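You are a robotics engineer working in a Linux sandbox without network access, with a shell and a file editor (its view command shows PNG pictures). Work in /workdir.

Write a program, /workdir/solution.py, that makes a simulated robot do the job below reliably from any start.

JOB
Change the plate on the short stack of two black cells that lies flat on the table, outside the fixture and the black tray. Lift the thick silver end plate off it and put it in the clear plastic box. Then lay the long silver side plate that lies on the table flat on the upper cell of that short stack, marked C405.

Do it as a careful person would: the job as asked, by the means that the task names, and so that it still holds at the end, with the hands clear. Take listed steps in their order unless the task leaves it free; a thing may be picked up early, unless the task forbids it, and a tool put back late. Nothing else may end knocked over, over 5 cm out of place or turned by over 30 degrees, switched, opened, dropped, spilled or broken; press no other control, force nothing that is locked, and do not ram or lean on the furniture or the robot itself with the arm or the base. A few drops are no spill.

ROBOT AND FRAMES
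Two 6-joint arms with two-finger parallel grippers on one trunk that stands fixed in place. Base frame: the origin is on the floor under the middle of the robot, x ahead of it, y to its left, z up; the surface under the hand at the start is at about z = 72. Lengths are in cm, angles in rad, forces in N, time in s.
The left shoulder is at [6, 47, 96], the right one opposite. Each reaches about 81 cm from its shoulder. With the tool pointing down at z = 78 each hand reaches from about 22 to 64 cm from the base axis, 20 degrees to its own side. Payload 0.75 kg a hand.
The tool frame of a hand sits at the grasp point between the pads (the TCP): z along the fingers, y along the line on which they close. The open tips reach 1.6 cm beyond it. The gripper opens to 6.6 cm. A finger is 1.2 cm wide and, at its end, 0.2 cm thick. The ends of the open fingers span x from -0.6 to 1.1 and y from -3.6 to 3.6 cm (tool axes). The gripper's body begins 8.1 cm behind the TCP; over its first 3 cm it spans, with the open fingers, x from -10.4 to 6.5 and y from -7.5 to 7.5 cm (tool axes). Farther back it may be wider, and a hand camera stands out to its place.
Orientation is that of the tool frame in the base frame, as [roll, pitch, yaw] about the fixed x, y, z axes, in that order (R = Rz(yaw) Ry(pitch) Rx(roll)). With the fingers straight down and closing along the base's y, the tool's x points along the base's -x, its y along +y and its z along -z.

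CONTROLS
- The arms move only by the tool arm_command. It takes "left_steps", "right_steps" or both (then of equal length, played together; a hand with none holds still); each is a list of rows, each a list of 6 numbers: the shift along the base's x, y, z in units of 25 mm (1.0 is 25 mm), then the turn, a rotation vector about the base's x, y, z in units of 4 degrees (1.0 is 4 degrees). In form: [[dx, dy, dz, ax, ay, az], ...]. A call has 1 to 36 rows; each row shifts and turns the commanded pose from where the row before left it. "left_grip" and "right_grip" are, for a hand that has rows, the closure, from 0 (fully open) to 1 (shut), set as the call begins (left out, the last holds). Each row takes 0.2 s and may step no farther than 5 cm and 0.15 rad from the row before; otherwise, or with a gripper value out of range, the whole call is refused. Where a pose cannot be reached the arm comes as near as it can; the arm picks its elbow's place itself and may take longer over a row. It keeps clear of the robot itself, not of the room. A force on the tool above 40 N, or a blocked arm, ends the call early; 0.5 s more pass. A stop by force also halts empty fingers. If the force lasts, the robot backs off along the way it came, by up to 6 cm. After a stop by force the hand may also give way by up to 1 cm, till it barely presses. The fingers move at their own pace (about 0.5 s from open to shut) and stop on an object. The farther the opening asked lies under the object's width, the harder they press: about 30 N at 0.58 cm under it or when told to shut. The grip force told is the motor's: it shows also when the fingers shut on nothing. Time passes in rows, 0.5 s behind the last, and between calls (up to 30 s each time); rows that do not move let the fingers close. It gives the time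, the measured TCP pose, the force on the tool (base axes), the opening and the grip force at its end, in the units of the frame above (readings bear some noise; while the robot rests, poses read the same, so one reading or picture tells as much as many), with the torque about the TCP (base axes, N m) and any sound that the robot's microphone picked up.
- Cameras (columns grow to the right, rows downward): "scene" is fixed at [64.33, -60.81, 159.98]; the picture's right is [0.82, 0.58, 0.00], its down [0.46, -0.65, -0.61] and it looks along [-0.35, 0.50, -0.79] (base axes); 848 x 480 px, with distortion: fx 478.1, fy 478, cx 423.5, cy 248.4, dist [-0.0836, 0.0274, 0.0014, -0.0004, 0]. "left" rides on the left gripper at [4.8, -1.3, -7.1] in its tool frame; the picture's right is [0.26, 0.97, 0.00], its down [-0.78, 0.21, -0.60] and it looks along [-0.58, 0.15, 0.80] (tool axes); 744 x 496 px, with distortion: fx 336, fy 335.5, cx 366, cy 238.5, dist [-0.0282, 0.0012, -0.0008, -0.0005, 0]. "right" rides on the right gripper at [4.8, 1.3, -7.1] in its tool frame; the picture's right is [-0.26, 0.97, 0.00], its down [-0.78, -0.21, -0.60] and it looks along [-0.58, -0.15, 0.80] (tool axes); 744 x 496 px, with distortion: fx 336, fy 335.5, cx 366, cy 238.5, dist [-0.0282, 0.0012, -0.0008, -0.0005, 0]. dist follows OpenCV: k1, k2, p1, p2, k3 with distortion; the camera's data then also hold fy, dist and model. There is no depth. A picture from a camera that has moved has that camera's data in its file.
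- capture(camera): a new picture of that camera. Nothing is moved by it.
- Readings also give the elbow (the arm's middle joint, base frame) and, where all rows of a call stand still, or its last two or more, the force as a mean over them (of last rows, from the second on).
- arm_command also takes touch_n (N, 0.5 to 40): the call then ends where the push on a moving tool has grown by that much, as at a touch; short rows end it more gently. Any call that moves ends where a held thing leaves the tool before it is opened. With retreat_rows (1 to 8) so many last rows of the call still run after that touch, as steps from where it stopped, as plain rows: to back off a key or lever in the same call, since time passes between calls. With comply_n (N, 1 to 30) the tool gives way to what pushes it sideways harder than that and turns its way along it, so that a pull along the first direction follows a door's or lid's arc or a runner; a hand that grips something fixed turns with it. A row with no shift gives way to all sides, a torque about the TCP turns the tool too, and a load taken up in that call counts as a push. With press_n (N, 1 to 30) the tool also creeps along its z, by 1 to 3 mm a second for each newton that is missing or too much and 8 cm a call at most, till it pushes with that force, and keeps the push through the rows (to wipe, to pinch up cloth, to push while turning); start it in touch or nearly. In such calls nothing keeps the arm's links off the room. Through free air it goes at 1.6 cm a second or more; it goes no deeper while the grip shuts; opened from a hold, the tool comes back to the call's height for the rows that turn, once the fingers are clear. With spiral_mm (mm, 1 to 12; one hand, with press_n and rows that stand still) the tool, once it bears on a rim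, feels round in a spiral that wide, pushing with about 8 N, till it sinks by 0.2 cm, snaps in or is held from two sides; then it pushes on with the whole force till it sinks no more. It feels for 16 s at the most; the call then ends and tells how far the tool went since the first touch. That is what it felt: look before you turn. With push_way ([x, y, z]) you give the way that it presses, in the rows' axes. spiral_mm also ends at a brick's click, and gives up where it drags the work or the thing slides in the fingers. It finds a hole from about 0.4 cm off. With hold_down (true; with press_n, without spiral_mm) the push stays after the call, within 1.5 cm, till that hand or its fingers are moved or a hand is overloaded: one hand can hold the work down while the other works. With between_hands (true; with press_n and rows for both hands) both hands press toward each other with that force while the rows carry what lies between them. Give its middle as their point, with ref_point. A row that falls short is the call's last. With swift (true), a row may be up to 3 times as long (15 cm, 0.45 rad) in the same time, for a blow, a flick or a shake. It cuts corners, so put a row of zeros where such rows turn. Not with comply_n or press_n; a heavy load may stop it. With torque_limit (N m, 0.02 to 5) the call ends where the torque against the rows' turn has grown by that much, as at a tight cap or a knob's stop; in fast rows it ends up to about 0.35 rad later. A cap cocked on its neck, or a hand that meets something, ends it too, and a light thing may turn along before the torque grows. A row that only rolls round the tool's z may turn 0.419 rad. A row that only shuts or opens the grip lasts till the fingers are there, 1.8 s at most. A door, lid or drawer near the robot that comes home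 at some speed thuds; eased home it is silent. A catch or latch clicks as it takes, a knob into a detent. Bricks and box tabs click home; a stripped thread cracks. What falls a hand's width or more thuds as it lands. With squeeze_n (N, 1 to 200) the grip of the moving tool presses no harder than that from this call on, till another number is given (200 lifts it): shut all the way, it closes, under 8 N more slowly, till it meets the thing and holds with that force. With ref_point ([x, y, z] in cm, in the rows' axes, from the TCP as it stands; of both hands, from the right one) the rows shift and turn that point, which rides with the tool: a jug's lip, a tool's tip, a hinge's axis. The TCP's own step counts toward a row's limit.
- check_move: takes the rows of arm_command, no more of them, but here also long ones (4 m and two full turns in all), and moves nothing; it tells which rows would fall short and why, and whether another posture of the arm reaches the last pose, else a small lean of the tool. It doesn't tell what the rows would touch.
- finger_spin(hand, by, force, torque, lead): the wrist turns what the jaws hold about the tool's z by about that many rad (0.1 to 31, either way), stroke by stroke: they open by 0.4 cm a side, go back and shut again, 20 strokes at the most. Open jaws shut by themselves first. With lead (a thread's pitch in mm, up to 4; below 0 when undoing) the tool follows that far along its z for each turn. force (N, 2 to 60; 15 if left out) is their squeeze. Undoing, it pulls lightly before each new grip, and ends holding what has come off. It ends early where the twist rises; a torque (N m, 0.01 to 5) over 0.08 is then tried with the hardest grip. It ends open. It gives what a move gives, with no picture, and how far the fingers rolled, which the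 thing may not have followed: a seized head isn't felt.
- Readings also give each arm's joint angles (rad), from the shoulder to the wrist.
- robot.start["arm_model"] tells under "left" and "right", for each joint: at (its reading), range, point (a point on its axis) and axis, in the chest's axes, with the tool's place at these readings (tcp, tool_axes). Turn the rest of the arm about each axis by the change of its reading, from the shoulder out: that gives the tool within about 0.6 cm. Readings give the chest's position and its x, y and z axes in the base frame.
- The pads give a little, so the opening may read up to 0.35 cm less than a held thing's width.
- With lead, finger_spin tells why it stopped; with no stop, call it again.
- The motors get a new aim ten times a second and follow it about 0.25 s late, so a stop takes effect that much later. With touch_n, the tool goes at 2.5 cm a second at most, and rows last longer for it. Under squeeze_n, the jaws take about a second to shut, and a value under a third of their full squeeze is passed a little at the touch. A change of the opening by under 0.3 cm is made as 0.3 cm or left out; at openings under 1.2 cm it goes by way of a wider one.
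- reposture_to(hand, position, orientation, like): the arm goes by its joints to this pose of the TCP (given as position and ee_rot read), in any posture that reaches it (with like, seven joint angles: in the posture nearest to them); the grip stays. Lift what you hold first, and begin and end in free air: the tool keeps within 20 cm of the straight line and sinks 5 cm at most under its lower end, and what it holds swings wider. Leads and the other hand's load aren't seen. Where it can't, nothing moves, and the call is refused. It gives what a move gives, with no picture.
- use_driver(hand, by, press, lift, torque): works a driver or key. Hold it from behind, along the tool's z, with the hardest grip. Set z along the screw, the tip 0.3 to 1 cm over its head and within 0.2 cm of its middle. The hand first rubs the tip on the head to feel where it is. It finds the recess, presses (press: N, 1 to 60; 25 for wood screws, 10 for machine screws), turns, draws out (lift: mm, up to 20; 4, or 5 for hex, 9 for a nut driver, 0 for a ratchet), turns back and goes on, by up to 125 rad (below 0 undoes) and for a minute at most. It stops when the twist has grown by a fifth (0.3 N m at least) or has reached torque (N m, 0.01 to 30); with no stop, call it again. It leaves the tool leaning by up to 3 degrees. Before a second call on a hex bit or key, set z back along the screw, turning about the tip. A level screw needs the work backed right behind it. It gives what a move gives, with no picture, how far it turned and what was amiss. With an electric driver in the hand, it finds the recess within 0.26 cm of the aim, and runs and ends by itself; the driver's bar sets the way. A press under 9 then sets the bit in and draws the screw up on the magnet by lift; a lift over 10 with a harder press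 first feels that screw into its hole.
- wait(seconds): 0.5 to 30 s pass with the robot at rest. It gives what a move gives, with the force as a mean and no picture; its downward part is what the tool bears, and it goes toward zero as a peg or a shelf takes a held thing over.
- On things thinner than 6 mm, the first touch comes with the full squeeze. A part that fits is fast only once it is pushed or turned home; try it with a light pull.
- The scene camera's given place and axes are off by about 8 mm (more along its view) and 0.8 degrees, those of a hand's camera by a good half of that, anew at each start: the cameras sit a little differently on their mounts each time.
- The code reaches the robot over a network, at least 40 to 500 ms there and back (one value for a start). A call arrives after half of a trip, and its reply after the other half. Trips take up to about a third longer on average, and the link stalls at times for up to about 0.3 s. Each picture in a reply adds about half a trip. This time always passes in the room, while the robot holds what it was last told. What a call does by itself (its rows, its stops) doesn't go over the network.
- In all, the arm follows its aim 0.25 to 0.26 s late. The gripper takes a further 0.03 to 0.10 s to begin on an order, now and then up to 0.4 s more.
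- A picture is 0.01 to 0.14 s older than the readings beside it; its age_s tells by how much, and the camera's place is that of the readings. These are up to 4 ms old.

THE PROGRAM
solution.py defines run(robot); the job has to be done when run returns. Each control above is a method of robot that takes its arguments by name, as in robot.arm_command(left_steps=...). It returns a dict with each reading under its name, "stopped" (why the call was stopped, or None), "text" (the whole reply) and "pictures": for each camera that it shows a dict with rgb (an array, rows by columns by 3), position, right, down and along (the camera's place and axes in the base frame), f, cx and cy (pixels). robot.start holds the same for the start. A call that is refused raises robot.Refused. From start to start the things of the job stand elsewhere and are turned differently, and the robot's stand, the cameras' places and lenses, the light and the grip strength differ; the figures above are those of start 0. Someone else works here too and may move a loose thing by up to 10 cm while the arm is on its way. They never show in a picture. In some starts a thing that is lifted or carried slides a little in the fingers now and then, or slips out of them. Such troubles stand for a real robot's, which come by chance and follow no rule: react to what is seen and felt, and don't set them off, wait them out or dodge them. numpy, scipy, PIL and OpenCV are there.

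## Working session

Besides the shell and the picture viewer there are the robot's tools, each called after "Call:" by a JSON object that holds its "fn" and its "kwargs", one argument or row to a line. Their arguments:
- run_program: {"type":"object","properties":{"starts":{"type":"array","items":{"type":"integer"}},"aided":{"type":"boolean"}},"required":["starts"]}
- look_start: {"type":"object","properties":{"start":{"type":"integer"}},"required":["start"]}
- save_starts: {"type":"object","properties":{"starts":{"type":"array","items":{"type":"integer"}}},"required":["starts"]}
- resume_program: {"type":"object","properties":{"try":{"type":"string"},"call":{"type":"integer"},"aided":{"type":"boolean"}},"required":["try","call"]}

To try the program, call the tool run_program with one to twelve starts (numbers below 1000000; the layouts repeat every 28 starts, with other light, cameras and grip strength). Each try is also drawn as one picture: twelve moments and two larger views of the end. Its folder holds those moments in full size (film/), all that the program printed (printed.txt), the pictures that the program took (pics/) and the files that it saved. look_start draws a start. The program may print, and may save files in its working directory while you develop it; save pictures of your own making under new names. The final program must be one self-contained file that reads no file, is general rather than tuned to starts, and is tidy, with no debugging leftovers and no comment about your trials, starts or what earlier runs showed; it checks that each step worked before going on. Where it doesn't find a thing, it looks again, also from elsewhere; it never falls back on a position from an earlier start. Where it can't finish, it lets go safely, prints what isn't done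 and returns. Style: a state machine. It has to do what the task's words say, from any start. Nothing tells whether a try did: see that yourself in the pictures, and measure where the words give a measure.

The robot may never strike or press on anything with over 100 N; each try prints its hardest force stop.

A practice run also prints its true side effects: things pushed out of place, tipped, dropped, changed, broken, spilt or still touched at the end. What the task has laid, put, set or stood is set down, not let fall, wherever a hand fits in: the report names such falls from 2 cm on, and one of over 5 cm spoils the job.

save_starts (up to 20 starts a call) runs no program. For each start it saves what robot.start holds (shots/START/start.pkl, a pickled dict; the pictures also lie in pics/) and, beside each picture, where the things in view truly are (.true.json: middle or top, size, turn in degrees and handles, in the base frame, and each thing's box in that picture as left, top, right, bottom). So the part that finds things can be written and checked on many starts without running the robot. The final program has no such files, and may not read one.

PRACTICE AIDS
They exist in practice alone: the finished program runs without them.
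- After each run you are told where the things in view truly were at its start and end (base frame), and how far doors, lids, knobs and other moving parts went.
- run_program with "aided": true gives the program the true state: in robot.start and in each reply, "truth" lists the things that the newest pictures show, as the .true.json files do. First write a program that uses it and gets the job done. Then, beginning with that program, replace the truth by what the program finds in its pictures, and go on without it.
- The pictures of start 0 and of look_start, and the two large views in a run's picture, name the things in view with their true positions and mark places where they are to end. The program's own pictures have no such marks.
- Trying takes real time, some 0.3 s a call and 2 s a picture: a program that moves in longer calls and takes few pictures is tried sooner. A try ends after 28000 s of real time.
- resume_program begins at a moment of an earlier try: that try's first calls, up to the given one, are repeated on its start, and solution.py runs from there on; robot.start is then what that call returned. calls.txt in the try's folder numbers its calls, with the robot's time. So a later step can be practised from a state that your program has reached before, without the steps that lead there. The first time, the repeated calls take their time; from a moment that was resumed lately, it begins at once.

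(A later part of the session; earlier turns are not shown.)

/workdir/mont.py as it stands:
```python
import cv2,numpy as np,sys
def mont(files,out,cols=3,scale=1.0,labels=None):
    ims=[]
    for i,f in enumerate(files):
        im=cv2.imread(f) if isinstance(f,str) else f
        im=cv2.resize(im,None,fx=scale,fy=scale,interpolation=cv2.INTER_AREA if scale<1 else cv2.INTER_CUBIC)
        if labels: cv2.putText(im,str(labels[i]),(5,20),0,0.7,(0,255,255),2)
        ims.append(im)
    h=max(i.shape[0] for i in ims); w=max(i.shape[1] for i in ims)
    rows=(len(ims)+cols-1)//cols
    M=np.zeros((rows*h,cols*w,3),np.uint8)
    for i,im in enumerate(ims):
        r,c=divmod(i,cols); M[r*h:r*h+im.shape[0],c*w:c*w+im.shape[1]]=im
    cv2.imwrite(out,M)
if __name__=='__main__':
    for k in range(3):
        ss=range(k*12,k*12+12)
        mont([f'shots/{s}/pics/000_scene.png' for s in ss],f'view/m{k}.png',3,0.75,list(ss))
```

```bash
cd /workdir; cat src/d_arm.py src/e_plan.py
```

```text
# ---------------------------------------------------------------- arms

TIP = np.array([0.9, 0.0, 1.6])
LENS = np.array([4.8, 0.0, -7.1])
SIGHT = np.array([-0.42, 0.0, 0.91])  # a line of sight that passes between the open fingers
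DOWN = np.diag([-1.0, 1.0, -1.0])
FINGER = np.array([[-0.1, 0.0, 1.7], [1.1, 0.0, 1.7], [-0.1, 0.25, 1.7], [1.1, 0.25, 1.7],
                   [-2.7, 0.5, -4.3], [2.9, 0.5, -4.3], [-2.7, 2.8, -4.3], [2.9, 2.8, -4.3],
                   [2.7, 0.4, -3.2], [2.7, 2.6, -3.2], [-2.0, 0.7, -7.0], [2.0, 0.7, -7.0], [2.0, 2.8, -7.0]])
HAND = np.array(  # balls (x, y, z, radius) in the tool frame: fingers, camera, rail, motor, bracket, wrist
    [[0, y, -2.2, 1.2] for y in (-3, 3)] + [[x, y, -4.6, 1.4] for x in (-1.5, 1.5) for y in (-3.4, 3.4)]
    + [[5.3, y, -7.8, 1.2] for y in (-1.3, 1.3)]
    + [[x, y, -8.2, 1.2] for x in (-0.8, 0.8) for y in (-6.3, -3.5, 3.5, 6.3)] + [[-1.5, 0, -11, 3]]
    + [[x, y, -11.2, 2.3] for x in (-7.5, -10.2) for y in (-1.1, 1.1)] + [[0, 0, z, 4.2] for z in (-15.5, -18, -21)])
LIMB_RADIUS = 3.3
FULL_OPENING = 6.6
EMPTY = 0.07  # shut fingers read less than this with nothing between them
MAX_REACH = 58.4

Posture = namedtuple("Posture", "elbow wrist bearing reach shoulder_lift forearm_roll wrist_bend hand_roll")


def orientation(poses):
    """The tool's axes at hand poses."""
    heading, lean, roll = poses[..., 3], poses[..., 4, None], poses[..., 5, None]
    ahead, left, up = unit(heading), unit(heading + math.pi / 2), np.array([0, 0, 1.0])
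    down = np.sin(lean) * ahead - np.cos(lean) * up
    return np.stack([-np.cos(lean) * ahead - np.sin(lean) * up, np.cos(roll) * left - np.sin(roll) * down,
                     np.sin(roll) * left + np.cos(roll) * down], -1)


class Arm:
    """One arm: where it is, which poses it can take, and its moves."""

    def __init__(self, robot, side):
        self.robot, self.side = robot, side
        self.outward = 1 if side == "left" else -1
        model = robot.start["arm_model"][side]
        _, shoulder, _, elbow, _, wrist, _ = np.array(model["point"])
        self.shoulder = shoulder + robot.start["chest position"]
        self.upper, self.fore, self.hand = length(np.array([elbow - shoulder, wrist - elbow, model["tcp"] - wrist]))
        self.twist = np.eye(3)  # how the hand is really turned from its reading, in tool axes
        self.closure, self.loaded = 0.0, False
        self.read(robot.start)

    def read(self, reply):
        self.tcp = np.array(reply[self.side + "_position"])
        self.R_read = Rotation.from_euler("xyz", reply[self.side + "_ee_rot"]).as_matrix()
        self.opening = reply[self.side + "_grip_width"]
        self.push = reply[self.side + "_ft_force"][2]

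    @property
    def R(self):
        return self.R_read @ self.twist

    @property
    def pose(self):
        return np.r_[self.tcp + self.R @ TIP, Rotation.from_matrix(self.R @ DOWN).as_euler("ZYX") * [1, -1, 1]]

    def posture(self, poses):
        R = orientation(poses)
        R_read = R @ self.twist.T
        fingers, closing = R_read[..., 2], R_read[..., 1]
        wrist = poses[..., :3] - R @ TIP - self.hand * fingers
        span = wrist - self.shoulder
        reach, bearing = length(span), np.arctan2(span[..., 1], span[..., 0])
        fold = (self.upper ** 2 + reach ** 2 - self.fore ** 2) / (2 * self.upper * reach)
        lift = np.arcsin(span[..., 2] / reach) + np.arccos(np.clip(fold, -1, 1))
        elbow = self.shoulder + self.upper * turned(unit(lift)[..., [0, 2, 1]], bearing)
        forearm = (wrist - elbow) / length(wrist - elbow)[..., None]
        left = unit(bearing + math.pi / 2)
        hinge = np.cross(forearm, fingers)
        return Posture(elbow, wrist, bearing, reach, lift,
                       np.arctan2(dot(fingers, left), dot(fingers, np.cross(left, forearm))),
                       np.arctan2(length(hinge), dot(forearm, fingers)),
                       np.arctan2(dot(np.cross(hinge, closing), fingers), dot(hinge, closing)))

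    def ease(self, poses):
        """How far each joint is from its limit: 0 at the limit, 1 or more with room to spare."""
        p = self.posture(poses)
        return np.stack([(MAX_REACH - p.reach) / 2.5, (p.reach - 19) / 5, (p.shoulder_lift - 11 * DEG) / (5 * DEG),
                         (p.wrist_bend - 14 * DEG) / (12 * DEG), (121 * DEG - p.wrist_bend) / (8 * DEG),
                         (160 * DEG - abs(p.forearm_roll)) / (25 * DEG), (168 * DEG - abs(p.hand_roll)) / (12 * DEG),
                         (115 * DEG - abs(p.bearing)) / (15 * DEG)], -1)

    def balls(self, poses):
        """Centres and radii of balls that cover the hand and the forearm."""
        R, p = orientation(poses), self.posture(poses)
        hand = poses[..., None, :3] + (HAND[:, :3] - TIP) @ np.swapaxes(R, -1, -2)
        limb = p.wrist[..., None, :] + np.linspace(0.15, 1, 7)[:, None] * (p.elbow - p.wrist)[..., None, :]
        return np.concatenate([hand, limb], -2), np.r_[HAND[:, 3], [LIMB_RADIUS] * 7]

    def fingers(self):
        """The two fingers as convex bodies in the base frame."""
        return [(FINGER + [0, self.opening / 2, 0]) * [1, s, 1] @ self.R.T + self.tcp for s in (1, -1)]

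    def bodies(self):
        """Convex bodies that cover the whole arm."""
        centres, radii = self.balls(self.pose)
        corners = grid((-1, 1), (-1, 1), (-1, 1)) * 0.85
        upper_arm = np.r_[centres[-1] + 4 * corners, self.shoulder + 4 * corners]
        return [c + r * corners for c, r in zip(centres, radii)] + [upper_arm] + self.fingers()

    def within_reach(self, pose, reach=MAX_REACH - 1):
        """The pose, drawn level toward the shoulder until the wrist is no farther from it than `reach`."""
        p = self.posture(pose)
        height = p.wrist[2] - self.shoulder[2]
        excess = length(p.wrist[:2] - self.shoulder[:2]) - math.sqrt(max(reach ** 2 - height ** 2, 400))
        return pose - np.r_[max(excess, 0) * unit(p.bearing), 0, 0, 0]

    def drawn_in(self, pose, start):
        """The pose, drawn in by a share of its height over a start.

        The joints' friction reads as a large force when a stretched arm rises without bending its elbow.
        """
        climb = max(pose[2] - start[2], 0)
        return self.within_reach(pose, np.clip(self.posture(start).reach - 0.3 * climb, 51, MAX_REACH - 1))

    def blend(self, first, last, count):
        """Poses from one to another: the wrist goes straight and the hand is never wound up."""
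        ends, shares = np.array([first, last]), np.linspace(0, 1, count)[:, None]
        p = self.posture(ends)
        ends[:, 3] = p.bearing + wrap(ends[:, 3] - p.bearing)
        poses = ends[0] + shares * (ends[1] - ends[0])
        poses[:, :3] += p.wrist[0] + shares * (p.wrist[1] - p.wrist[0]) - self.posture(poses).wrist
        return poses

    def rows_to(self, pose):
        """Rows that lead from the measured pose to another: gentle at both ends, and slow at full stretch."""
        poses = self.blend(self.pose, pose, 200)
        way = np.r_[0, np.cumsum(length(np.diff(poses * [1, 1, 1, 28, 28, 28], axis=0)))]
        pace = np.minimum(np.interp(self.posture(poses).reach, [52, 55.5], [2.2 if self.loaded else 3.5, 0.45]),
                          0.5 + np.sqrt(np.minimum(way, way[-1] - way)))
        times = np.r_[0, np.cumsum(np.diff(way) / pace[1:])]
        ticks = np.linspace(0, times[-1], math.ceil(times[-1] + 0.01) + 1)
        poses = np.stack([np.interp(ticks, times, column) for column in poses.T], 1)
        R = orientation(poses)
        turns = Rotation.from_matrix(R[1:] @ np.swapaxes(R[:-1], 1, 2)).as_rotvec()
        return np.c_[np.diff(poses[:, :3] - R @ TIP, axis=0) / 2.5, turns / (4 * DEG)]

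    def send(self, rows):
        """Play rows; tells why the robot stopped them, if it did."""
        for i in range(0, len(rows), 36):
            call = {self.side + "_steps": rows[i:i + 36].tolist(), self.side + "_grip": self.closure}
            try:
                reply = self.robot.arm_command(**call)
            except self.robot.Refused as refusal:
                raise Setback(f"a move was refused: {refusal}")
            self.read(reply)
            if self.loaded and self.opening < EMPTY:
                self.loaded = False
                raise Setback("the part slipped out of the fingers")
            if reply["stopped"]:
                return reply["stopped"]
        return None

    def follow(self, pose):
        """Head for a pose once; the rows start from the measured pose, which makes up for the joints' sag."""
        for _ in range(3):
            stopped = self.send(self.rows_to(pose))
            if not stopped:
                return
        raise Setback(f"the {self.side} arm was stopped: {stopped}")

    def move(self, pose, tolerance):
        """Go to a pose and correct until the hand is there; being a little high does no harm."""
        for _ in range(6):
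            self.follow(pose)
            if self.is_at(pose, tolerance):
                return

    def is_at(self, pose, tolerance):
        error = self.pose - pose
        error[3] = wrap(error[3])
        return (length(error[:2]) < tolerance and -0.4 - tolerance / 2 < error[2] < 1 + 2 * tolerance
                and length(error[3:]) < (1 + 3 * tolerance) * DEG)

    def rise(self, pose, slack):
        """Go up to a pose from rest on something, aiming higher by the slack that the soft joints will take up."""
        self.follow(self.within_reach(raised(pose, slack), self.posture(pose).reach))

    def lower(self, pose):
        """Go down toward a pose until the hand bears on something; tells how far above it that was."""
        free_push, lost = None, 0.0
        for _ in range(24):
            before = self.pose
            step = np.clip(before[2] - pose[2] - 1.5, 0.6, 2.5)
            aim = before if free_push is not None and lost else pose
            stopped = self.send(self.rows_to(np.r_[aim[:2], before[2] - step, aim[3:]]))
            sunk, above = before[2] - self.pose[2], self.pose[2] - pose[2]
            lost = 0.0 if sunk > step / 2 else lost + step - sunk
            if free_push is None and not lost:
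                free_push = self.push
            pressing = free_push is not None and self.push > free_push + 14
            if stopped or pressing or above < -1.5 or lost > (0.35 if above < 0.6 else 3.5 if free_push is None else 2):
                break
        return above

    def grip(self, opening):
        """Set the fingers' opening and wait for them."""
        self.loaded = False
        self.closure = 1 - opening / FULL_OPENING
        self.send(np.zeros((4, 6)))

# ---------------------------------------------------------------- planning

def outside(a, b):
    """The signed distance from a corner region, given the distances beyond its two sides."""
    return np.sqrt(np.maximum(a, 0) ** 2 + np.maximum(b, 0) ** 2) + np.minimum(np.maximum(a, b), 0)


def beyond(points, centre, half, yaw):
    """How far points lie outside a level rectangle, seen from above."""
    x, y, c, s = points[..., 0] - centre[0], points[..., 1] - centre[1], math.cos(yaw), math.sin(yaw)
    return outside(abs(c * x + s * y) - half[0], abs(c * y - s * x) - half[1])


class Block(namedtuple("Block", "centre half top yaw")):
    """An upright solid, from the floor to its top."""

    def gap(self, points):
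        return outside(beyond(points, self.centre, self.half, self.yaw), points[..., 2] - self.top)


class Walls(namedtuple("Walls", "centre top yaw")):
    """The sloping walls and the rim of the box."""

    def gap(self, points):
        depth = self.top - points[..., 2]
        out = beyond(points, self.centre, (10.7, 6.7), self.yaw) - np.interp(depth, [0, 16], [4.1, 2.3])
        return outside(np.maximum(-out, out - np.interp(depth, [1.7, 3.2], [1.2, 0.15])), -depth)


def obstacle_of(thing):
    top = thing.position[2] + thing.shape.size[2]
    if thing.shape is BOX:
        return Walls(thing.position, top, thing.yaw)
    return Block(thing.position, thing.shape.size / 2, top, thing.yaw)


TABLE_TOP = Block((0, 0), (200, 200), TABLE, 0)
PLATFORM = Block((0, 0), (19, 62), 83.5, 0)
TRUNK = Block((-3, 0), (5, 5), 200, 0)

Grip = namedtuple("Grip", "x y z heading lean cost droop")
Leg = namedtuple("Leg", "arm grip pick place final cost")


def end_plate_grips():
    """Pinches of the middle rib, which balance the plate, and of a cross rib, which reach farther."""
    middle = [Grip(0.4 * math.cos(heading), 0, 0.5, heading, lean * DEG, (lean / 45) ** 4, 0)
              for heading, lean in grid((0, math.pi), range(5, 40, 5))]
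    cross = [Grip(x, -1.6 * math.sin(heading), 0.5, heading, lean * DEG, 1 + (lean / 50) ** 4, 2)
             for x, heading, lean in grid((-2.6, 2.6), (-math.pi / 2, math.pi / 2), (20, 30, 35, 40, 45))]
    return Grip(*np.array(middle + cross).T)


def side_plate_grips():
    """Pinches of either flange, at its middle or a little short of it."""
    return Grip(*np.array([
        Grip((0.4 - short) * math.cos(heading), y, 0.15, heading, lean * DEG, (lean / 60) ** 4 + (short / 3) ** 2, short / 2)
        for y, heading, lean, short in grid((-5.3, 5.3), (0, math.pi), (0, 15, 25, 35, 40, 45), (0, 2, 3, 4))]).T)


GRIPS = {END_PLATE: end_plate_grips(), SIDE_PLATE: side_plate_grips()}
SLEWS = {END_PLATE: np.arange(-20, 21, 5) * DEG, SIDE_PLATE: np.zeros(1)}  # turns that the closing fingers take up


def hand_poses(spots, grip):
    """The hand's poses for a part at spots (x, y, z, yaw), one row a spot and one column a grip."""
    yaw = spots[:, 3:4]
    tips = spots[:, None, :3] + turned(np.stack(np.atleast_1d(grip.x, grip.y, grip.z), -1), yaw)
    return np.concatenate([tips, np.stack(np.broadcast_arrays(yaw + grip.heading, grip.lean, 0.0), -1)], -1)


def outline(shape):
    """Points round the underside of a part."""
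    steps = np.linspace(-0.5, 0.5, 9)
    return np.r_[grid(steps, (-0.5, 0.5), [0]), grid((-0.5, 0.5), steps[2:-2:2], [0])] * shape.size


def load_of(shape, grip):
    """The outline of a held part, from the fingertips, with x along the hand's heading."""
    return turned(outline(shape) - [grip.x, grip.y, grip.z + grip.droop], -grip.heading)


def spot_of(thing):
    return np.r_[thing.position, thing.yaw]


def penalty(margins):
    """Zero where all margins are 1 or more, growing toward 0, and endless below it."""
    return np.where(margins.min(-1) < 0, np.inf, (np.clip(1 - margins, 0, 1) ** 2).sum(-1))


class Room:
    """The obstacles that an arm has to keep clear of."""

    def __init__(self, obstacles):
        self.obstacles = obstacles

    def gap(self, points):
        return np.min([obstacle.gap(points) for obstacle in self.obstacles], 0)

    def hand_gap(self, arm, poses):
        centres, radii = arm.balls(poses)
        return (self.gap(centres) - radii).min(-1)

    def pose_cost(self, arm, poses):
        cost = 2 * penalty(arm.ease(poses))
        able = np.isfinite(cost)
        if able.any():
            cost[able] += 4 * penalty((self.hand_gap(arm, poses[able])[:, None] - 0.9) / 1.6)
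        return cost

    def spot_cost(self, shape, spots):
        """The cost of setting a part down at spots, by the room left round it."""
        points = spots[:, None, :3] + turned(outline(shape), spots[:, 3:4]) + [0, 0, 1]
        beside = [np.where(obstacle.top > spots[:, 2:3] + 0.5, obstacle.gap(points), 9) for obstacle in self.obstacles]
        return 3 * penalty((np.min(beside, (0, 2))[:, None] - 0.8) / 2.2)

    def way_cost(self, arm, stops, load):
        """The cost of going through these poses, and whether it is safe."""
        poses = np.concatenate([arm.blend(a, b, 3 + int(length((b - a)[:3]) / 2 + 10 * abs(wrap(b[3] - a[3]))))
                                for a, b in zip(stops, stops[1:])])
        steps = np.r_[0, length(np.diff(poses * [1, 1, 1, 8, 8, 8], axis=0))]
        ease, gaps = arm.ease(poses), self.hand_gap(arm, poses)
        if load is not None:
            gaps = np.minimum(gaps, self.gap(poses[:, None, :3] + turned(load, poses[:, 3:4])).min(-1))
        away = length(poses[:, None, :3] - poses[[0, -1], :3])
        spare = min((gaps - np.minimum(1.5, (gaps[[0, -1]] - 0.5 + 0.05 * away).min(-1))).min(),
                    3 * (ease - np.minimum(0, ease[0] - 0.1)).min())
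        crowding = np.maximum(1 - gaps / 4.5, 0) ** 2 + 0.3 * (np.maximum(1 - ease / 0.7, 0) ** 2).sum(1)
        return steps @ (0.03 + crowding) + 20 * max(-spare, 0), spare >= 0

    def place_costs(self, arm, shape, spots, grips):
        """The cost of setting a part down at spots (x, y, z, yaw, cost), one row a spot and one column a grip."""
        return self.pose_cost(arm, hand_poses(spots, grips)) + self.spot_cost(shape, spots)[:, None] + spots[:, 4:]

    def route(self, arm, first, last, load=None):
        """The stops on a clear way up, across and down from one pose to another, or None."""
        bearing = arm.posture(first).bearing

        def stops(climb, aside, out, x2, y2, x, y, turn, straighten):
            height = max(first[2], last[2]) + climb
            x1, y1, _ = turned(np.array([out, aside, 0]), bearing)
            up = arm.drawn_in(np.r_[first[:2] + [x1, y1], height, first[3:]], first)
            over = arm.within_reach(np.r_[last[:2] + [x2, y2], height, last[3:]])
            middle = arm.blend(up, over, 3)[1]
            bend = np.array([x, y, 0, turn, -straighten * middle[4], 0])
            way = [first, up] + [arm.within_reach(middle + bend)] * bool(bend.any()) + [over]
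            return [a for a, b in zip(way, way[1:] + [last]) if abs(a - b).max() > 0.01] + [last]

        choices = [(0, 2, 4, 6, 9, 12, 15, 18), (0, -9, -6, -3, 3, 6, 9)] + [(0, -4, -2, 2, 4)] * 3
        choices += [(0, -7, 7), (0, -7, 7), (0, -0.7, 0.7), (0, 1)]
        best = [0] * len(choices)
        cost, safe = self.way_cost(arm, stops(*best), load)
        for i in list(range(len(choices))) * 2:
            for value in choices[i]:
                trial = best[:i] + [value] + best[i + 1:]
                if trial != best and (result := self.way_cost(arm, stops(*trial), load))[0] < cost - 0.02:
                    best, (cost, safe) = trial, result
        return stops(*best)[1:] if safe else None


def legs(rooms, part, goals, stages):
    """Ways to pick a part up and set it down at a goal, or at a stage on the way to one; best first.

    Goals and stages are rows of (x, y, z, yaw, cost); `rooms` gives each arm's obstacles.
    """
    grips, slews, spots = GRIPS[part.shape], SLEWS[part.shape], np.r_[goals, stages]
    places, onward = {}, np.full(len(stages), np.inf)
    for arm, room in rooms.items():
        places[arm] = room.place_costs(arm, part.shape, spots, grips)
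        finish = places[arm][:len(goals)].min(0) + grips.cost
        onward = np.minimum(onward, (places[arm][len(goals):] + finish).min(1) - stages[:, 4])
    later = np.r_[np.zeros(len(goals)), onward]
    found = []
    for arm, room in rooms.items():
        picks = hand_poses(spot_of(part)[None], grips) + slews[:, None, None] * np.eye(6)[3]
        costs = room.pose_cost(arm, picks) + (slews[:, None] / (17 * DEG)) ** 2 + grips.cost
        total = costs.min(0) + places[arm] + later[:, None]
        for g, grip in enumerate(itertools.starmap(Grip, zip(*grips))):
            found += [Leg(arm, grip, picks[costs[:, g].argmin(), g], hand_poses(spots[[s]], grip)[0, 0], s < len(goals), total[s, g])
                      for s in np.argsort(total[:, g])[:3] if np.isfinite(total[s, g])]
    return sorted(found, key=lambda leg: leg.cost)
```

```bash
cd /workdir; cat src/f_job.py; cat dev/diag.py; cat dev/rp.py
```

```text
# ---------------------------------------------------------------- the job

STACK_TOP = TABLE + STACK.size[2]
BOX_FLOOR = TABLE + 0.4
ALL_YAWS = np.arange(0, 180, 3) * DEG
NEAR_YAWS = np.arange(-12, 13, 3) * DEG
WORK_AREA = (22, 74, -48, 48)
CONSOLE_AREA = (30, 75, 25, 62)
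BUTTON_TOP = TABLE + 8
LOOKOUTS = {END_PLATE: [(54, -3), (44, -22), (44, 18)], STACK: [(54, -3), (50, -15), (50, 12)],
            BOX: [(40, -26), (42, -8), (45, -40)], SIDE_PLATE: [(46, 22), (54, 0), (50, 38), (42, -15)]}
SLACK = {END_PLATE: 4.5, SIDE_PLATE: 3.0}
GOOD = 0.42
ATTEMPTS = 8


def spots_on(thing, rows):
    """Rows of (x, y, z, yaw, cost) in a thing's frame, as spots in the base frame."""
    rows = np.array(rows)
    return np.c_[thing.world(rows[:, :3]), rows[:, 3] + thing.yaw, rows[:, 4]]


def offset(thing, other):
    """How far a thing is from another, seen from above, and by how much it is turned."""
    return length((thing.position - other.position)[:2]), wrap(thing.yaw - other.yaw, math.pi)


class Job:
    """The state machine. Each state is a method that returns the next one."""

    def __init__(self, robot):
        self.robot = robot
        self.arms = [Arm(robot, "left"), Arm(robot, "right")]
        self.things = {}
        self.button = None
        self.scene_shift = np.zeros(3)
        self.from_scene = set()
        self.anchored = False
        self.shape = self.leg = None
        self.setbacks = 0

    def run(self):
        state = self.survey
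        while state:
            try:
                state = state()
            except Setback as setback:
                print(f"Setback: {setback}.")
                self.setbacks += 1
                state = self.recover

    # ---- seeing

    def scene_view(self):
        view = View(self.robot.capture(camera="scene")["pictures"]["scene"])
        view.camera.position += self.scene_shift
        return view.without([body for arm in self.arms for body in arm.bodies()], 4)

    def hand_view(self, arm):
        view = View(self.robot.capture(camera=arm.side)["pictures"][arm.side], arm.tcp)
        view.camera = view.camera.turned(arm.R @ arm.R_read.T)
        return view.without(arm.fingers(), 14)

    def view_toward(self, x, y):
        """A picture of a place on the table from the nearer hand, held high over it."""
        arm = self.arms[int(y < -2)]
        span = [x, y] - arm.shoulder[:2]
        bearing = math.atan2(span[1], span[0])
        tip = arm.shoulder + max(length(span) - 19, 26) * unit(bearing)
        self.travel(arm, arm.within_reach(np.array([tip[0], tip[1], TABLE + 27, bearing, -12 * DEG, 0]), 55))
        return self.hand_view(arm)

    def match(self, view, shape, slack):
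        """Look for a shape where it was last known, then wherever it could be."""
        known = self.things.get(shape)
        if shape is STACK:
            plates = [self.things[s] for s in (END_PLATE, SIDE_PLATE) if s in self.things]
            view = view.without([plate.world(plate.shape.corners) for plate in plates], 1)
            known = known or self.things[END_PLATE]
            return search(view, shape, around(known, 6), [TABLE], ALL_YAWS, slack)
        if known:
            near = search(view, shape, around(known, 4), known.position[2:], known.yaw + NEAR_YAWS, slack)
            if near.quality > GOOD:
                return near
        return search(view, shape, WORK_AREA, [TABLE] if shape is BOX else [TABLE, STACK_TOP], ALL_YAWS, slack)

    def find(self, shape, scene):
        """Find a shape in the scene picture or, failing that, with the hand cameras."""
        match = self.match(scene, shape, 0)
        self.from_scene.add(shape)
        for place in [match.thing.position[:2]] + LOOKOUTS[shape]:
            if match.quality > GOOD:
                break
            self.from_scene.discard(shape)
            match = self.match(self.view_toward(*place), shape, 3 * DEG)
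        if match.quality <= GOOD:
            raise Setback(f"the {shape.name} isn't to be seen")
        self.things[shape] = match.thing

    def inspect(self, arm, close):
        """Measure the part with the hand's camera, and with it how the hand is really turned."""
        known, view = self.things[self.shape], self.hand_view(arm)
        if close:
            match = fit(view, [(known, np.zeros(3))], 1.5 * DEG)
        else:
            match = self.match(view, self.shape, 3 * DEG)
        if match.quality < (0.3 if close else GOOD):
            raise Setback(f"the {self.shape.name} isn't where it was")
        thing, turn = match.thing, match.turn
        distance, yaw = offset(thing, known)
        if self.shape in self.from_scene and distance < 4.5 and abs(yaw) < 10 * DEG:
            turn = rz(-yaw) @ turn
            thing = Thing(thing.shape, arm.tcp + rz(-yaw) @ (thing.position - arm.tcp), rz(-yaw) @ thing.R)
        arm.twist = arm.R_read.T @ turn @ arm.R
        self.things[self.shape] = thing
        self.from_scene.discard(self.shape)

    def anchor(self):
        """Correct the scene camera's place by a part that a hand has just measured."""
        part = self.things[self.shape]
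        match = search(self.scene_view(), part.shape, around(part, 4), part.position[2:], part.yaw + NEAR_YAWS, 0)
        if match.quality > GOOD:
            shift = part.position - match.thing.position
            self.scene_shift += shift
            for shape in self.from_scene:
                self.things[shape].position += shift
            self.anchored = True

    # ---- moving

    def room(self, arm, without=None):
        obstacles = [TABLE_TOP, PLATFORM, TRUNK, Block((13, -28 * arm.outward), (9, 20), 200, 0)]
        obstacles += [obstacle_of(thing) for shape, thing in self.things.items() if shape is not without]
        if STACK in self.things:
            middle = self.things[STACK].position
            obstacles += [Block(middle + [51, -23, 0], (30, 40), 200, 0), Block(middle + [44, -42, 0], (30, 40), TABLE + 7, 0)]
        if self.button is not None:
            obstacles += [Block(self.button + [2.5, 11, 0], (8.5, 19), TABLE + 5.5, 0),
                          Block(self.button + [0, 11, 0], (4, 15), BUTTON_TOP + 1.5, 0)]
        return Room(obstacles)

    @staticmethod
    def rest_pose(arm):
        return np.array([13, 24 * arm.outward, TABLE + 32, -75 * DEG * arm.outward, 0, 0])

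    def park(self, arm):
        if length(arm.pose[:3] - self.rest_pose(arm)[:3]) > 5:
            self.go(arm, self.rest_pose(arm), 3)

    def go(self, arm, pose, tolerance):
        stops = self.room(arm).route(arm, arm.pose, pose)
        if stops is None:
            raise Setback(f"the {arm.side} arm has no clear way")
        for stop in stops[:-1]:
            arm.move(stop, 2)
        arm.move(pose, tolerance)

    def travel(self, arm, pose, tolerance=2):
        """Move an empty hand, with the other one out of the way."""
        for other in self.arms:
            if other is not arm:
                self.park(other)
        self.go(arm, pose, tolerance)

    def targets(self):
        """Where the part is to end, and where it may be set down on the way, to be taken anew."""
        stack, turns = self.things[STACK], np.arange(0, 360, 15) * DEG
        if self.shape is END_PLATE:
            goals = spots_on(self.things[BOX], [[x, 0, BOX_FLOOR - TABLE, yaw, (x / 3) ** 2] for x, yaw in grid(range(-2, 3), (0, math.pi))])
            on_stack = spots_on(stack, [[x, y, STACK.size[2], yaw, 1.5 + (x / 7) ** 2 + (y / 3) ** 2]
                                        for x, y, yaw in grid((-4.5, -2.5, 0, 2.5, 4.5), (-1.5, 0, 1.5), turns)])
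            return goals, np.r_[on_stack, grid(stack.position[0] - np.arange(12, 26, 4), stack.position[1] + np.arange(-2, 16, 4), [TABLE], turns, [3.5])]
        shifts = (-1.2, -0.6, 0, 0.6, 1.2)
        goals = spots_on(stack, [[x, y, STACK.size[2], yaw * DEG + half, (yaw / 18) ** 2 + x * x + y * y]
                                 for x, y, yaw, half in grid(shifts, shifts, range(-40, 41, 5), (0, math.pi))])
        return goals, grid(stack.position[0] - np.arange(0, 22, 5), stack.position[1] + np.arange(16, 33, 5), [TABLE], turns, [3])

    def plan(self):
        """Choose the arm, the grip and the place for the part's next move."""
        part, rooms = self.things[self.shape], {arm: self.room(arm, self.shape) for arm in self.arms}
        options = legs(rooms, part, *self.targets())
        if self.leg:
            options.sort(key=lambda leg: leg.cost - 1.0 * self.alike(leg))
        for leg in options[:15]:
            if self.carry_route(leg, leg.pick) is not None:
                self.leg = leg
                return
        raise Setback(f"there is no safe way to move the {self.shape.name}")

    def alike(self, leg):
        """Whether a leg starts much as the current one does."""
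        change = leg.pick - self.leg.pick
        return leg.arm is self.leg.arm and length(change[:2]) < 4.5 and abs(wrap(change[3])) < 16 * DEG and abs(change[4]) < 11 * DEG

    def carry_route(self, leg, pose):
        first = raised(pose, 1.5 + leg.grip.droop)
        last = leg.arm.within_reach(raised(leg.place, 4 + leg.grip.droop), MAX_REACH - 0.3)
        return self.room(leg.arm, self.shape).route(leg.arm, first, last, load_of(self.shape, leg.grip))

    def reroute(self, spots):
        """Choose another place for the part in the hand."""
        arm, grip = self.leg.arm, self.leg.grip
        costs = self.room(arm, self.shape).place_costs(arm, self.shape, spots, grip)[:, 0]
        for i in np.argsort(costs)[:8]:
            leg = self.leg._replace(place=hand_poses(spots[[i]], grip)[0, 0])
            if np.isfinite(costs[i]) and self.carry_route(leg, arm.pose):
                self.leg = leg
                return True
        return False

    def viewpoint(self, arm, thing, heading):
        """A pose, with about this heading, from which the hand's camera sees all of a thing."""
        farther, turn, lean = grid((0, 4, 8, 14), np.arange(-60, 61, 15) * DEG, np.arange(0, 41, 10) * DEG).T
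        poses = np.c_[np.zeros((len(lean), 3)), heading + turn, lean, 0 * lean]
        distance = 10 + 0.9 * thing.shape.size[0] + farther
        poses[:, :3] = thing.position - np.einsum("nij,nj->ni", orientation(poses), LENS + distance[:, None] * SIGHT - TIP)
        room = self.room(arm)
        cost = room.pose_cost(arm, poses) + 4 * np.maximum(1 - room.hand_gap(arm, poses) / 7, 0) ** 2 * 4
        return poses[np.argmin(cost + farther / 15 + turn ** 2 + 2 * lean ** 2)]

    # ---- what is done

    def boxed(self):
        inside = self.things[BOX].local(self.things[END_PLATE].position)
        return abs(inside[0]) < 9 and abs(inside[1]) < 6 and inside[2] < 3

    def laid(self):
        plate = self.things[SIDE_PLATE]
        return offset(plate, self.things[STACK])[0] < 2.2 and abs(plate.position[2] - STACK_TOP) < 1

    # ---- states

    def survey(self):
        for arm in self.arms:
            self.park(arm)
        scene = self.scene_view()
        for shape in (END_PLATE, BOX, SIDE_PLATE, STACK):
            self.find(shape, scene)
        if self.button is None:
            self.button = red_button(scene, CONSOLE_AREA, BUTTON_TOP)
        if self.button is None:
            self.button = red_button(self.view_toward(52, 44), CONSOLE_AREA, BUTTON_TOP)
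        return self.choose

    def choose(self):
        self.shape = END_PLATE if not self.boxed() else SIDE_PLATE if not self.laid() else None
        if self.shape is None:
            return self.finish
        self.leg = None
        self.plan()
        return self.approach

    def approach(self):
        for _ in range(4):
            leg = self.leg
            self.travel(leg.arm, self.viewpoint(leg.arm, self.things[self.shape], leg.pick[3]), 1.5)
            self.inspect(leg.arm, close=False)
            if not self.anchored:
                self.anchor()
            self.plan()
            if self.alike(leg):
                return self.grasp
        raise Setback(f"the {self.shape.name} can't be approached")

    def grasp(self):
        arm, pick = self.leg.arm, self.leg.pick
        part = self.things[self.shape]
        inner = part.local(pick[:3]), pick[3] - part.yaw
        self.go(arm, arm.within_reach(raised(pick, 4.5), MAX_REACH - 0.3), 0.6)
        for _ in range(3):
            self.inspect(arm, close=True)
            part, before = self.things[self.shape], pick
            pick = np.r_[part.world(inner[0]), part.yaw + inner[1], pick[4:]]
            if length(pick[:2] - before[:2]) < 1.0:
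                break
            arm.move(raised(pick, 4.5), 0.6)
        arm.grip(4.2)
        arm.move(raised(pick, 2.8), 0.25)
        if arm.lower(pick) > 0.7:
            raise Setback("the fingers landed on something")
        arm.grip(0)
        if not EMPTY < arm.opening < 1.0:
            raise Setback(f"the fingers missed the {self.shape.name}")
        arm.loaded = True
        self.leg = self.leg._replace(pick=np.r_[arm.pose[:3], pick[3:]])
        return self.lift

    def lift(self):
        arm = self.leg.arm
        stops = self.carry_route(self.leg, self.leg.pick)
        if stops is None:
            raise Setback("there is no clear way for the part")
        arm.rise(stops[0], SLACK[self.shape])
        self.stops = stops[1:] if arm.is_at(stops[0], 2) else stops
        return self.carry

    def carry(self):
        for stop in self.stops:
            self.leg.arm.move(stop, 1)
        return self.set_down

    def set_down(self):
        arm, grip, place = self.leg.arm, self.leg.grip, self.leg.place
        if arm.lower(place) > 1.8:
            raise Setback(f"the {self.shape.name} met something on the way down")
        yaw = place[3] - grip.heading
        self.things[self.shape] = Thing(self.shape, place[:3] - turned(np.array(grip[:3]), yaw), rz(yaw))
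        self.let_go(arm)
        return self.survey

    def let_go(self, arm):
        arm.grip(arm.opening + 1.4)
        arm.rise(arm.drawn_in(raised(arm.pose, 3), arm.pose), 2.5)
        arm.grip(FULL_OPENING)

    def recover(self):
        for arm in self.arms:
            if arm.loaded:
                arm.lower(np.r_[arm.pose[:2], TABLE, arm.pose[3:]])
            if arm.closure > 0:
                self.let_go(arm)
        return self.survey if self.setbacks < ATTEMPTS else self.give_up

    def finish(self):
        for arm in self.arms:
            self.park(arm)
        print("Done: the end plate is in the box and the side plate lies on the stack.")

    def give_up(self):
        print("Not done.")


def run(robot):
    Job(robot).run()


# ======== diagnostics (development only)
import pickle, time, traceback
np.set_printoptions(suppress=True, precision=2, linewidth=200)
LOG = []; TRUE = {}; CUR = {}
USE_TRUTH = True
def truth_things(tl):
    T = {}
    for t in tl or []:
        if 'foot_top_z' not in t or 'yaw' not in t: continue
        p = np.array([*t['centre'][:2], t['foot_top_z'][0]]); R = rz(np.radians(t['yaw'])); th = None
        if t['name'] == 'end plate': th = Thing(END_PLATE, p, R)
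        if t['name'] == 'side plate': th = Thing(SIDE_PLATE, p, R)
        if t['name'] == 'reject box': th = Thing(BOX, p, R)
        if t['name'] == 'battery cell' and 77.5 < t['centre'][2] < 80 and abs(t['centre'][1]) < 15 and t['centre'][0] < 64 and t.get('tilt', 0) < 20: th = Thing(STACK, [p[0], p[1] - 0.2, 72], R)
        if th: th.raw = t; T[th.shape] = th
    return T
class Spy:
    def __init__(s, r): s.r = r; s.start = r.start; s.Refused = r.Refused; s.t = 0; s.n = 0; s.pics = 0; TRUE.update(truth_things(r.start.get('truth')))
    def arm_command(s, **k):
        r = s.r.arm_command(**k); s.t = r['t']; s.n += 1
        if r['stopped']: print('   STOP', s.n, r['stopped'][:90])
        extra = [l for l in r['text'].split('\n') if 'sound' in l.lower() or 'heard' in l.lower()]
        if extra: print('   SOUND', s.n, extra)
        side = 'left' if 'left_steps' in k else 'right'
        LOG.append(('cmd', side, np.sum(k[side + '_steps'], 0), len(k[side + '_steps']), {a: b for a, b in r.items() if a.startswith(side) or a in ('t', 'stopped')}, np.array(k[side + '_steps'])))
        return r
    def capture(s, camera):
        r = s.r.capture(camera=camera); s.n += 1; s.pics += 1; TRUE.update(truth_things(r.get('truth')))
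        job = CUR['job']; pic = dict(r['pictures'][camera]); pic['rgb'] = cv2.imencode('.png', pic['rgb'])[1]
        LOG.append(('pic', camera, pic, r.get('truth'), [(a.tcp, a.R_read, a.twist, a.opening) for a in job.arms], CUR.get('state'),
                    {sh.name: (t.position.copy(), t.yaw) for sh, t in job.things.items()}, job.scene_shift.copy(), job.shape and job.shape.name))
        return r
def terr(th):
    tr = TRUE.get(th.shape)
    if tr is None: return f'at {th.position} {th.yaw / DEG:.0f}'
    return f'err {th.position - tr.position} {wrap(th.yaw - tr.yaw, math.pi) / DEG:.1f}'
def ps(p): return f'{p[:3]} {(np.r_[wrap(p[3]), p[4:]] / DEG).round(1)}'
_fit = fit
def fit(view, guesses, slack):
    m = _fit(view, guesses, slack)
    print(f'    fit#{CUR["spy"].pics} {m.thing.shape.name} q{m.quality:.2f} {terr(m.thing)} tilt{(cv2.Rodrigues(m.turn)[0].ravel()[:2] / DEG).round(1)}')
    return m
def wrapm(cls, name, before=None, after=None):
    f = getattr(cls, name)
    def g(self, *a, **k):
        if before: before(self, *a, **k)
        r = f(self, *a, **k)
        if after: after(self, r, *a, **k)
        return r
    setattr(cls, name, g)
for _n in ('survey', 'choose', 'approach', 'grasp', 'lift', 'carry', 'set_down', 'recover', 'finish', 'give_up'):
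    def _b(self, _n=_n):
        CUR['state'] = _n; print(f'[{_n}] call {self.robot.n} t {self.robot.t:.0f}')
        if _n == 'set_down' and TRUE and PEEK: peek(self)
    wrapm(Job, _n, _b)
PEEK = True
def peek(job):
    job.robot.capture('scene'); a = job.leg.arm; t = TRUE[job.shape]; g = job.leg.grip
    yaw = a.pose[3] - g.heading; c = a.pose[:3] - turned(np.array(g[:3]), yaw)
    print('    held: centre off', np.array(t.raw['centre']) - c - [0, 0, job.shape.size[2] / 2], 'yaw off %.1f' % (wrap(t.yaw - yaw, math.pi) / DEG), 'tilt', t.raw['tilt'], 'w', a.opening)
if USE_TRUTH:
    def _find(self, shape, scene): self.things[shape] = copy.deepcopy(TRUE[shape]); self.things[shape].shape = shape
    def _inspect(self, arm, close):
        self.hand_view(arm); old = self.things[self.shape]
        if not close: self.robot.capture('scene')
        _find(self, self.shape, None); d, y = offset(self.things[self.shape], old)
        if d > 1: print('    MOVED', d, y / DEG)
        if d > 3 and close: raise Setback('moved')
        if abs(wrap(self.things[self.shape].yaw - old.yaw)) > 2: self.things[self.shape].R = self.things[self.shape].R @ rz(math.pi)
    Job.find = _find; Job.inspect = _inspect; Job.anchor = lambda self: None
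    red_button = lambda *a: TRUE[STACK].position + [-2.9, 49.8, 8]
    ATTEMPTS = 3
def _plan(self, r):
    l = self.leg; print(f'    plan {l.arm.side} c{l.cost:.1f} final={l.final} grip {np.array(l.grip[:3])} pick {ps(l.pick)} place {ps(l.place)} reach {l.arm.posture(np.array([l.pick, l.place])).reach}')
wrapm(Job, 'plan', None, _plan)
if not USE_TRUTH: wrapm(Job, 'inspect', None, lambda self, r, arm, close: print('    inspect', terr(self.things[self.shape]), 'twist', (cv2.Rodrigues(arm.twist)[0].ravel() / DEG).round(1)))
if not USE_TRUTH: wrapm(Job, 'anchor', None, lambda self, r: print('    anchor', self.scene_shift, {s.name: terr(t) for s, t in self.things.items()}))
if not USE_TRUTH: wrapm(Job, 'survey', None, lambda self, r: print('    button', self.button))
def _low(self, r, pose):
    e = self.pose - pose; e[3] = wrap(e[3]); print(f'    lowered: off {e[:3]} {(e[3:] / DEG).round(1)}')
    sh = CUR['job'].shape
    if sh in TRUE and not self.loaded: print('    tip in part', TRUE[sh].local(self.pose[:3]))
wrapm(Arm, 'lower', None, _low)
wrapm(Arm, 'grip', None, lambda self, r, o: o == 0 and print('    shut', self.opening))
def run(robot):
    spy = CUR['spy'] = Spy(robot); job = CUR['job'] = Job(spy); t0 = time.process_time()
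    try: job.run()
    except Exception: print(traceback.format_exc())
    print('calls', spy.n, 'pics', spy.pics, 't', spy.t, 'cpu %.0f' % (time.process_time() - t0), 'setbacks', job.setbacks)
    pickle.dump((robot.start['arm_model'], {k: v for k, v in robot.start.items() if k not in ('pictures',)}, LOG), open('log.pkl', 'wb'))
import sys,json,time,pickle,glob; sys.path.insert(0,'/workdir')
for f in sorted(glob.glob('/workdir/src/*.py')): exec(compile(open(f).read(),f,'exec'))
from mont import mont
np.set_printoptions(suppress=True,precision=2,linewidth=220)
_s=open('/workdir/dev/diag.py').read(); exec(_s[_s.index('def truth_things'):_s.index('class Spy')])
class Fake:
    def __init__(s,start): s.start=start
def load(run):
    _,start,L=pickle.load(open(glob.glob(f'/workdir/runs/{run}*/log.pkl')[0] if '/' not in run else run,'rb')); return start,L
def pics(run):
    start,L=load(run); out=[]; T=truth_things(start.get('truth'))
    for e in L:
        if e[0]!='pic': continue
        _,cam,pic,truth,arms,state,things,shift,shape=e[:9]
        pic=dict(pic); T=dict(T); T.update(truth_things(truth))
        A=[Arm(Fake(start),s) for s in('left','right')]
        for a,(tcp,R,tw,o) in zip(A,[x[:4] for x in arms]): a.tcp,a.R_read,a.twist,a.opening=tcp,R,tw,o
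        out.append(dict(cam=cam,pic=pic,T=T,arms=A,state=state,things=things,shift=shift,shape=shape,arm=A[cam=='right'],n=len(out)+1,run=run))
    return out
def picture(p):
    pic=dict(p['pic']); pic['rgb']=cv2.imdecode(pic['rgb'],1); return pic
def view_of(p,twist=True,margin=14):
    pic=picture(p)
    if p['cam']=='scene': return View(pic).without([b for a in p['arms'] for b in a.bodies()],4)
    a=p['arm']; v=View(pic,a.tcp)
    if not twist: a.twist=np.eye(3)
    v.camera=v.camera.turned(a.R@a.R_read.T); return v.without(a.fingers(),margin)
def draw(view,items,scale=1):
    im=view.rgb[...,::-1].copy(); im[view.free==0]=im[view.free==0]//4*3+np.array([50,0,0],np.uint8)
    im=cv2.resize(im,None,fx=scale,fy=scale,interpolation=cv2.INTER_CUBIC)
    for th,cam,col in items:
        P,_=seen_edges(th,cam)
        for u in cam.project(th.world(P)):
            if abs(u).max()<5000: cv2.circle(im,tuple(np.round((u+0.5)*scale-0.5).astype(int)),1,col,-1)
    return im
SH={s.name:s for s in(END_PLATE,SIDE_PLATE,BOX,STACK)}
def cmds(run,a=0,b=999):
    start,L=load(run); A={s:Arm(Fake(start),s) for s in('left','right')}
    for i,e in enumerate(L):
        if e[0]=='cmd' and a<=i+1<=b:
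            s=e[1]; r=e[4]; arm=A[s]; arm.read(r); p=arm.pose; P=arm.posture(p)
            print(i+1,s[0],e[3],'d',e[2][:3]*2.5,'p',p[:3],(p[3:]/DEG).round(0),'reach %.1f bend %.0f'%(P.reach,P.wrist_bend/DEG),'F',r[s+'_ft_force'],'w',r[s+'_grip_width'],(r['stopped'] or '')[:22])
```

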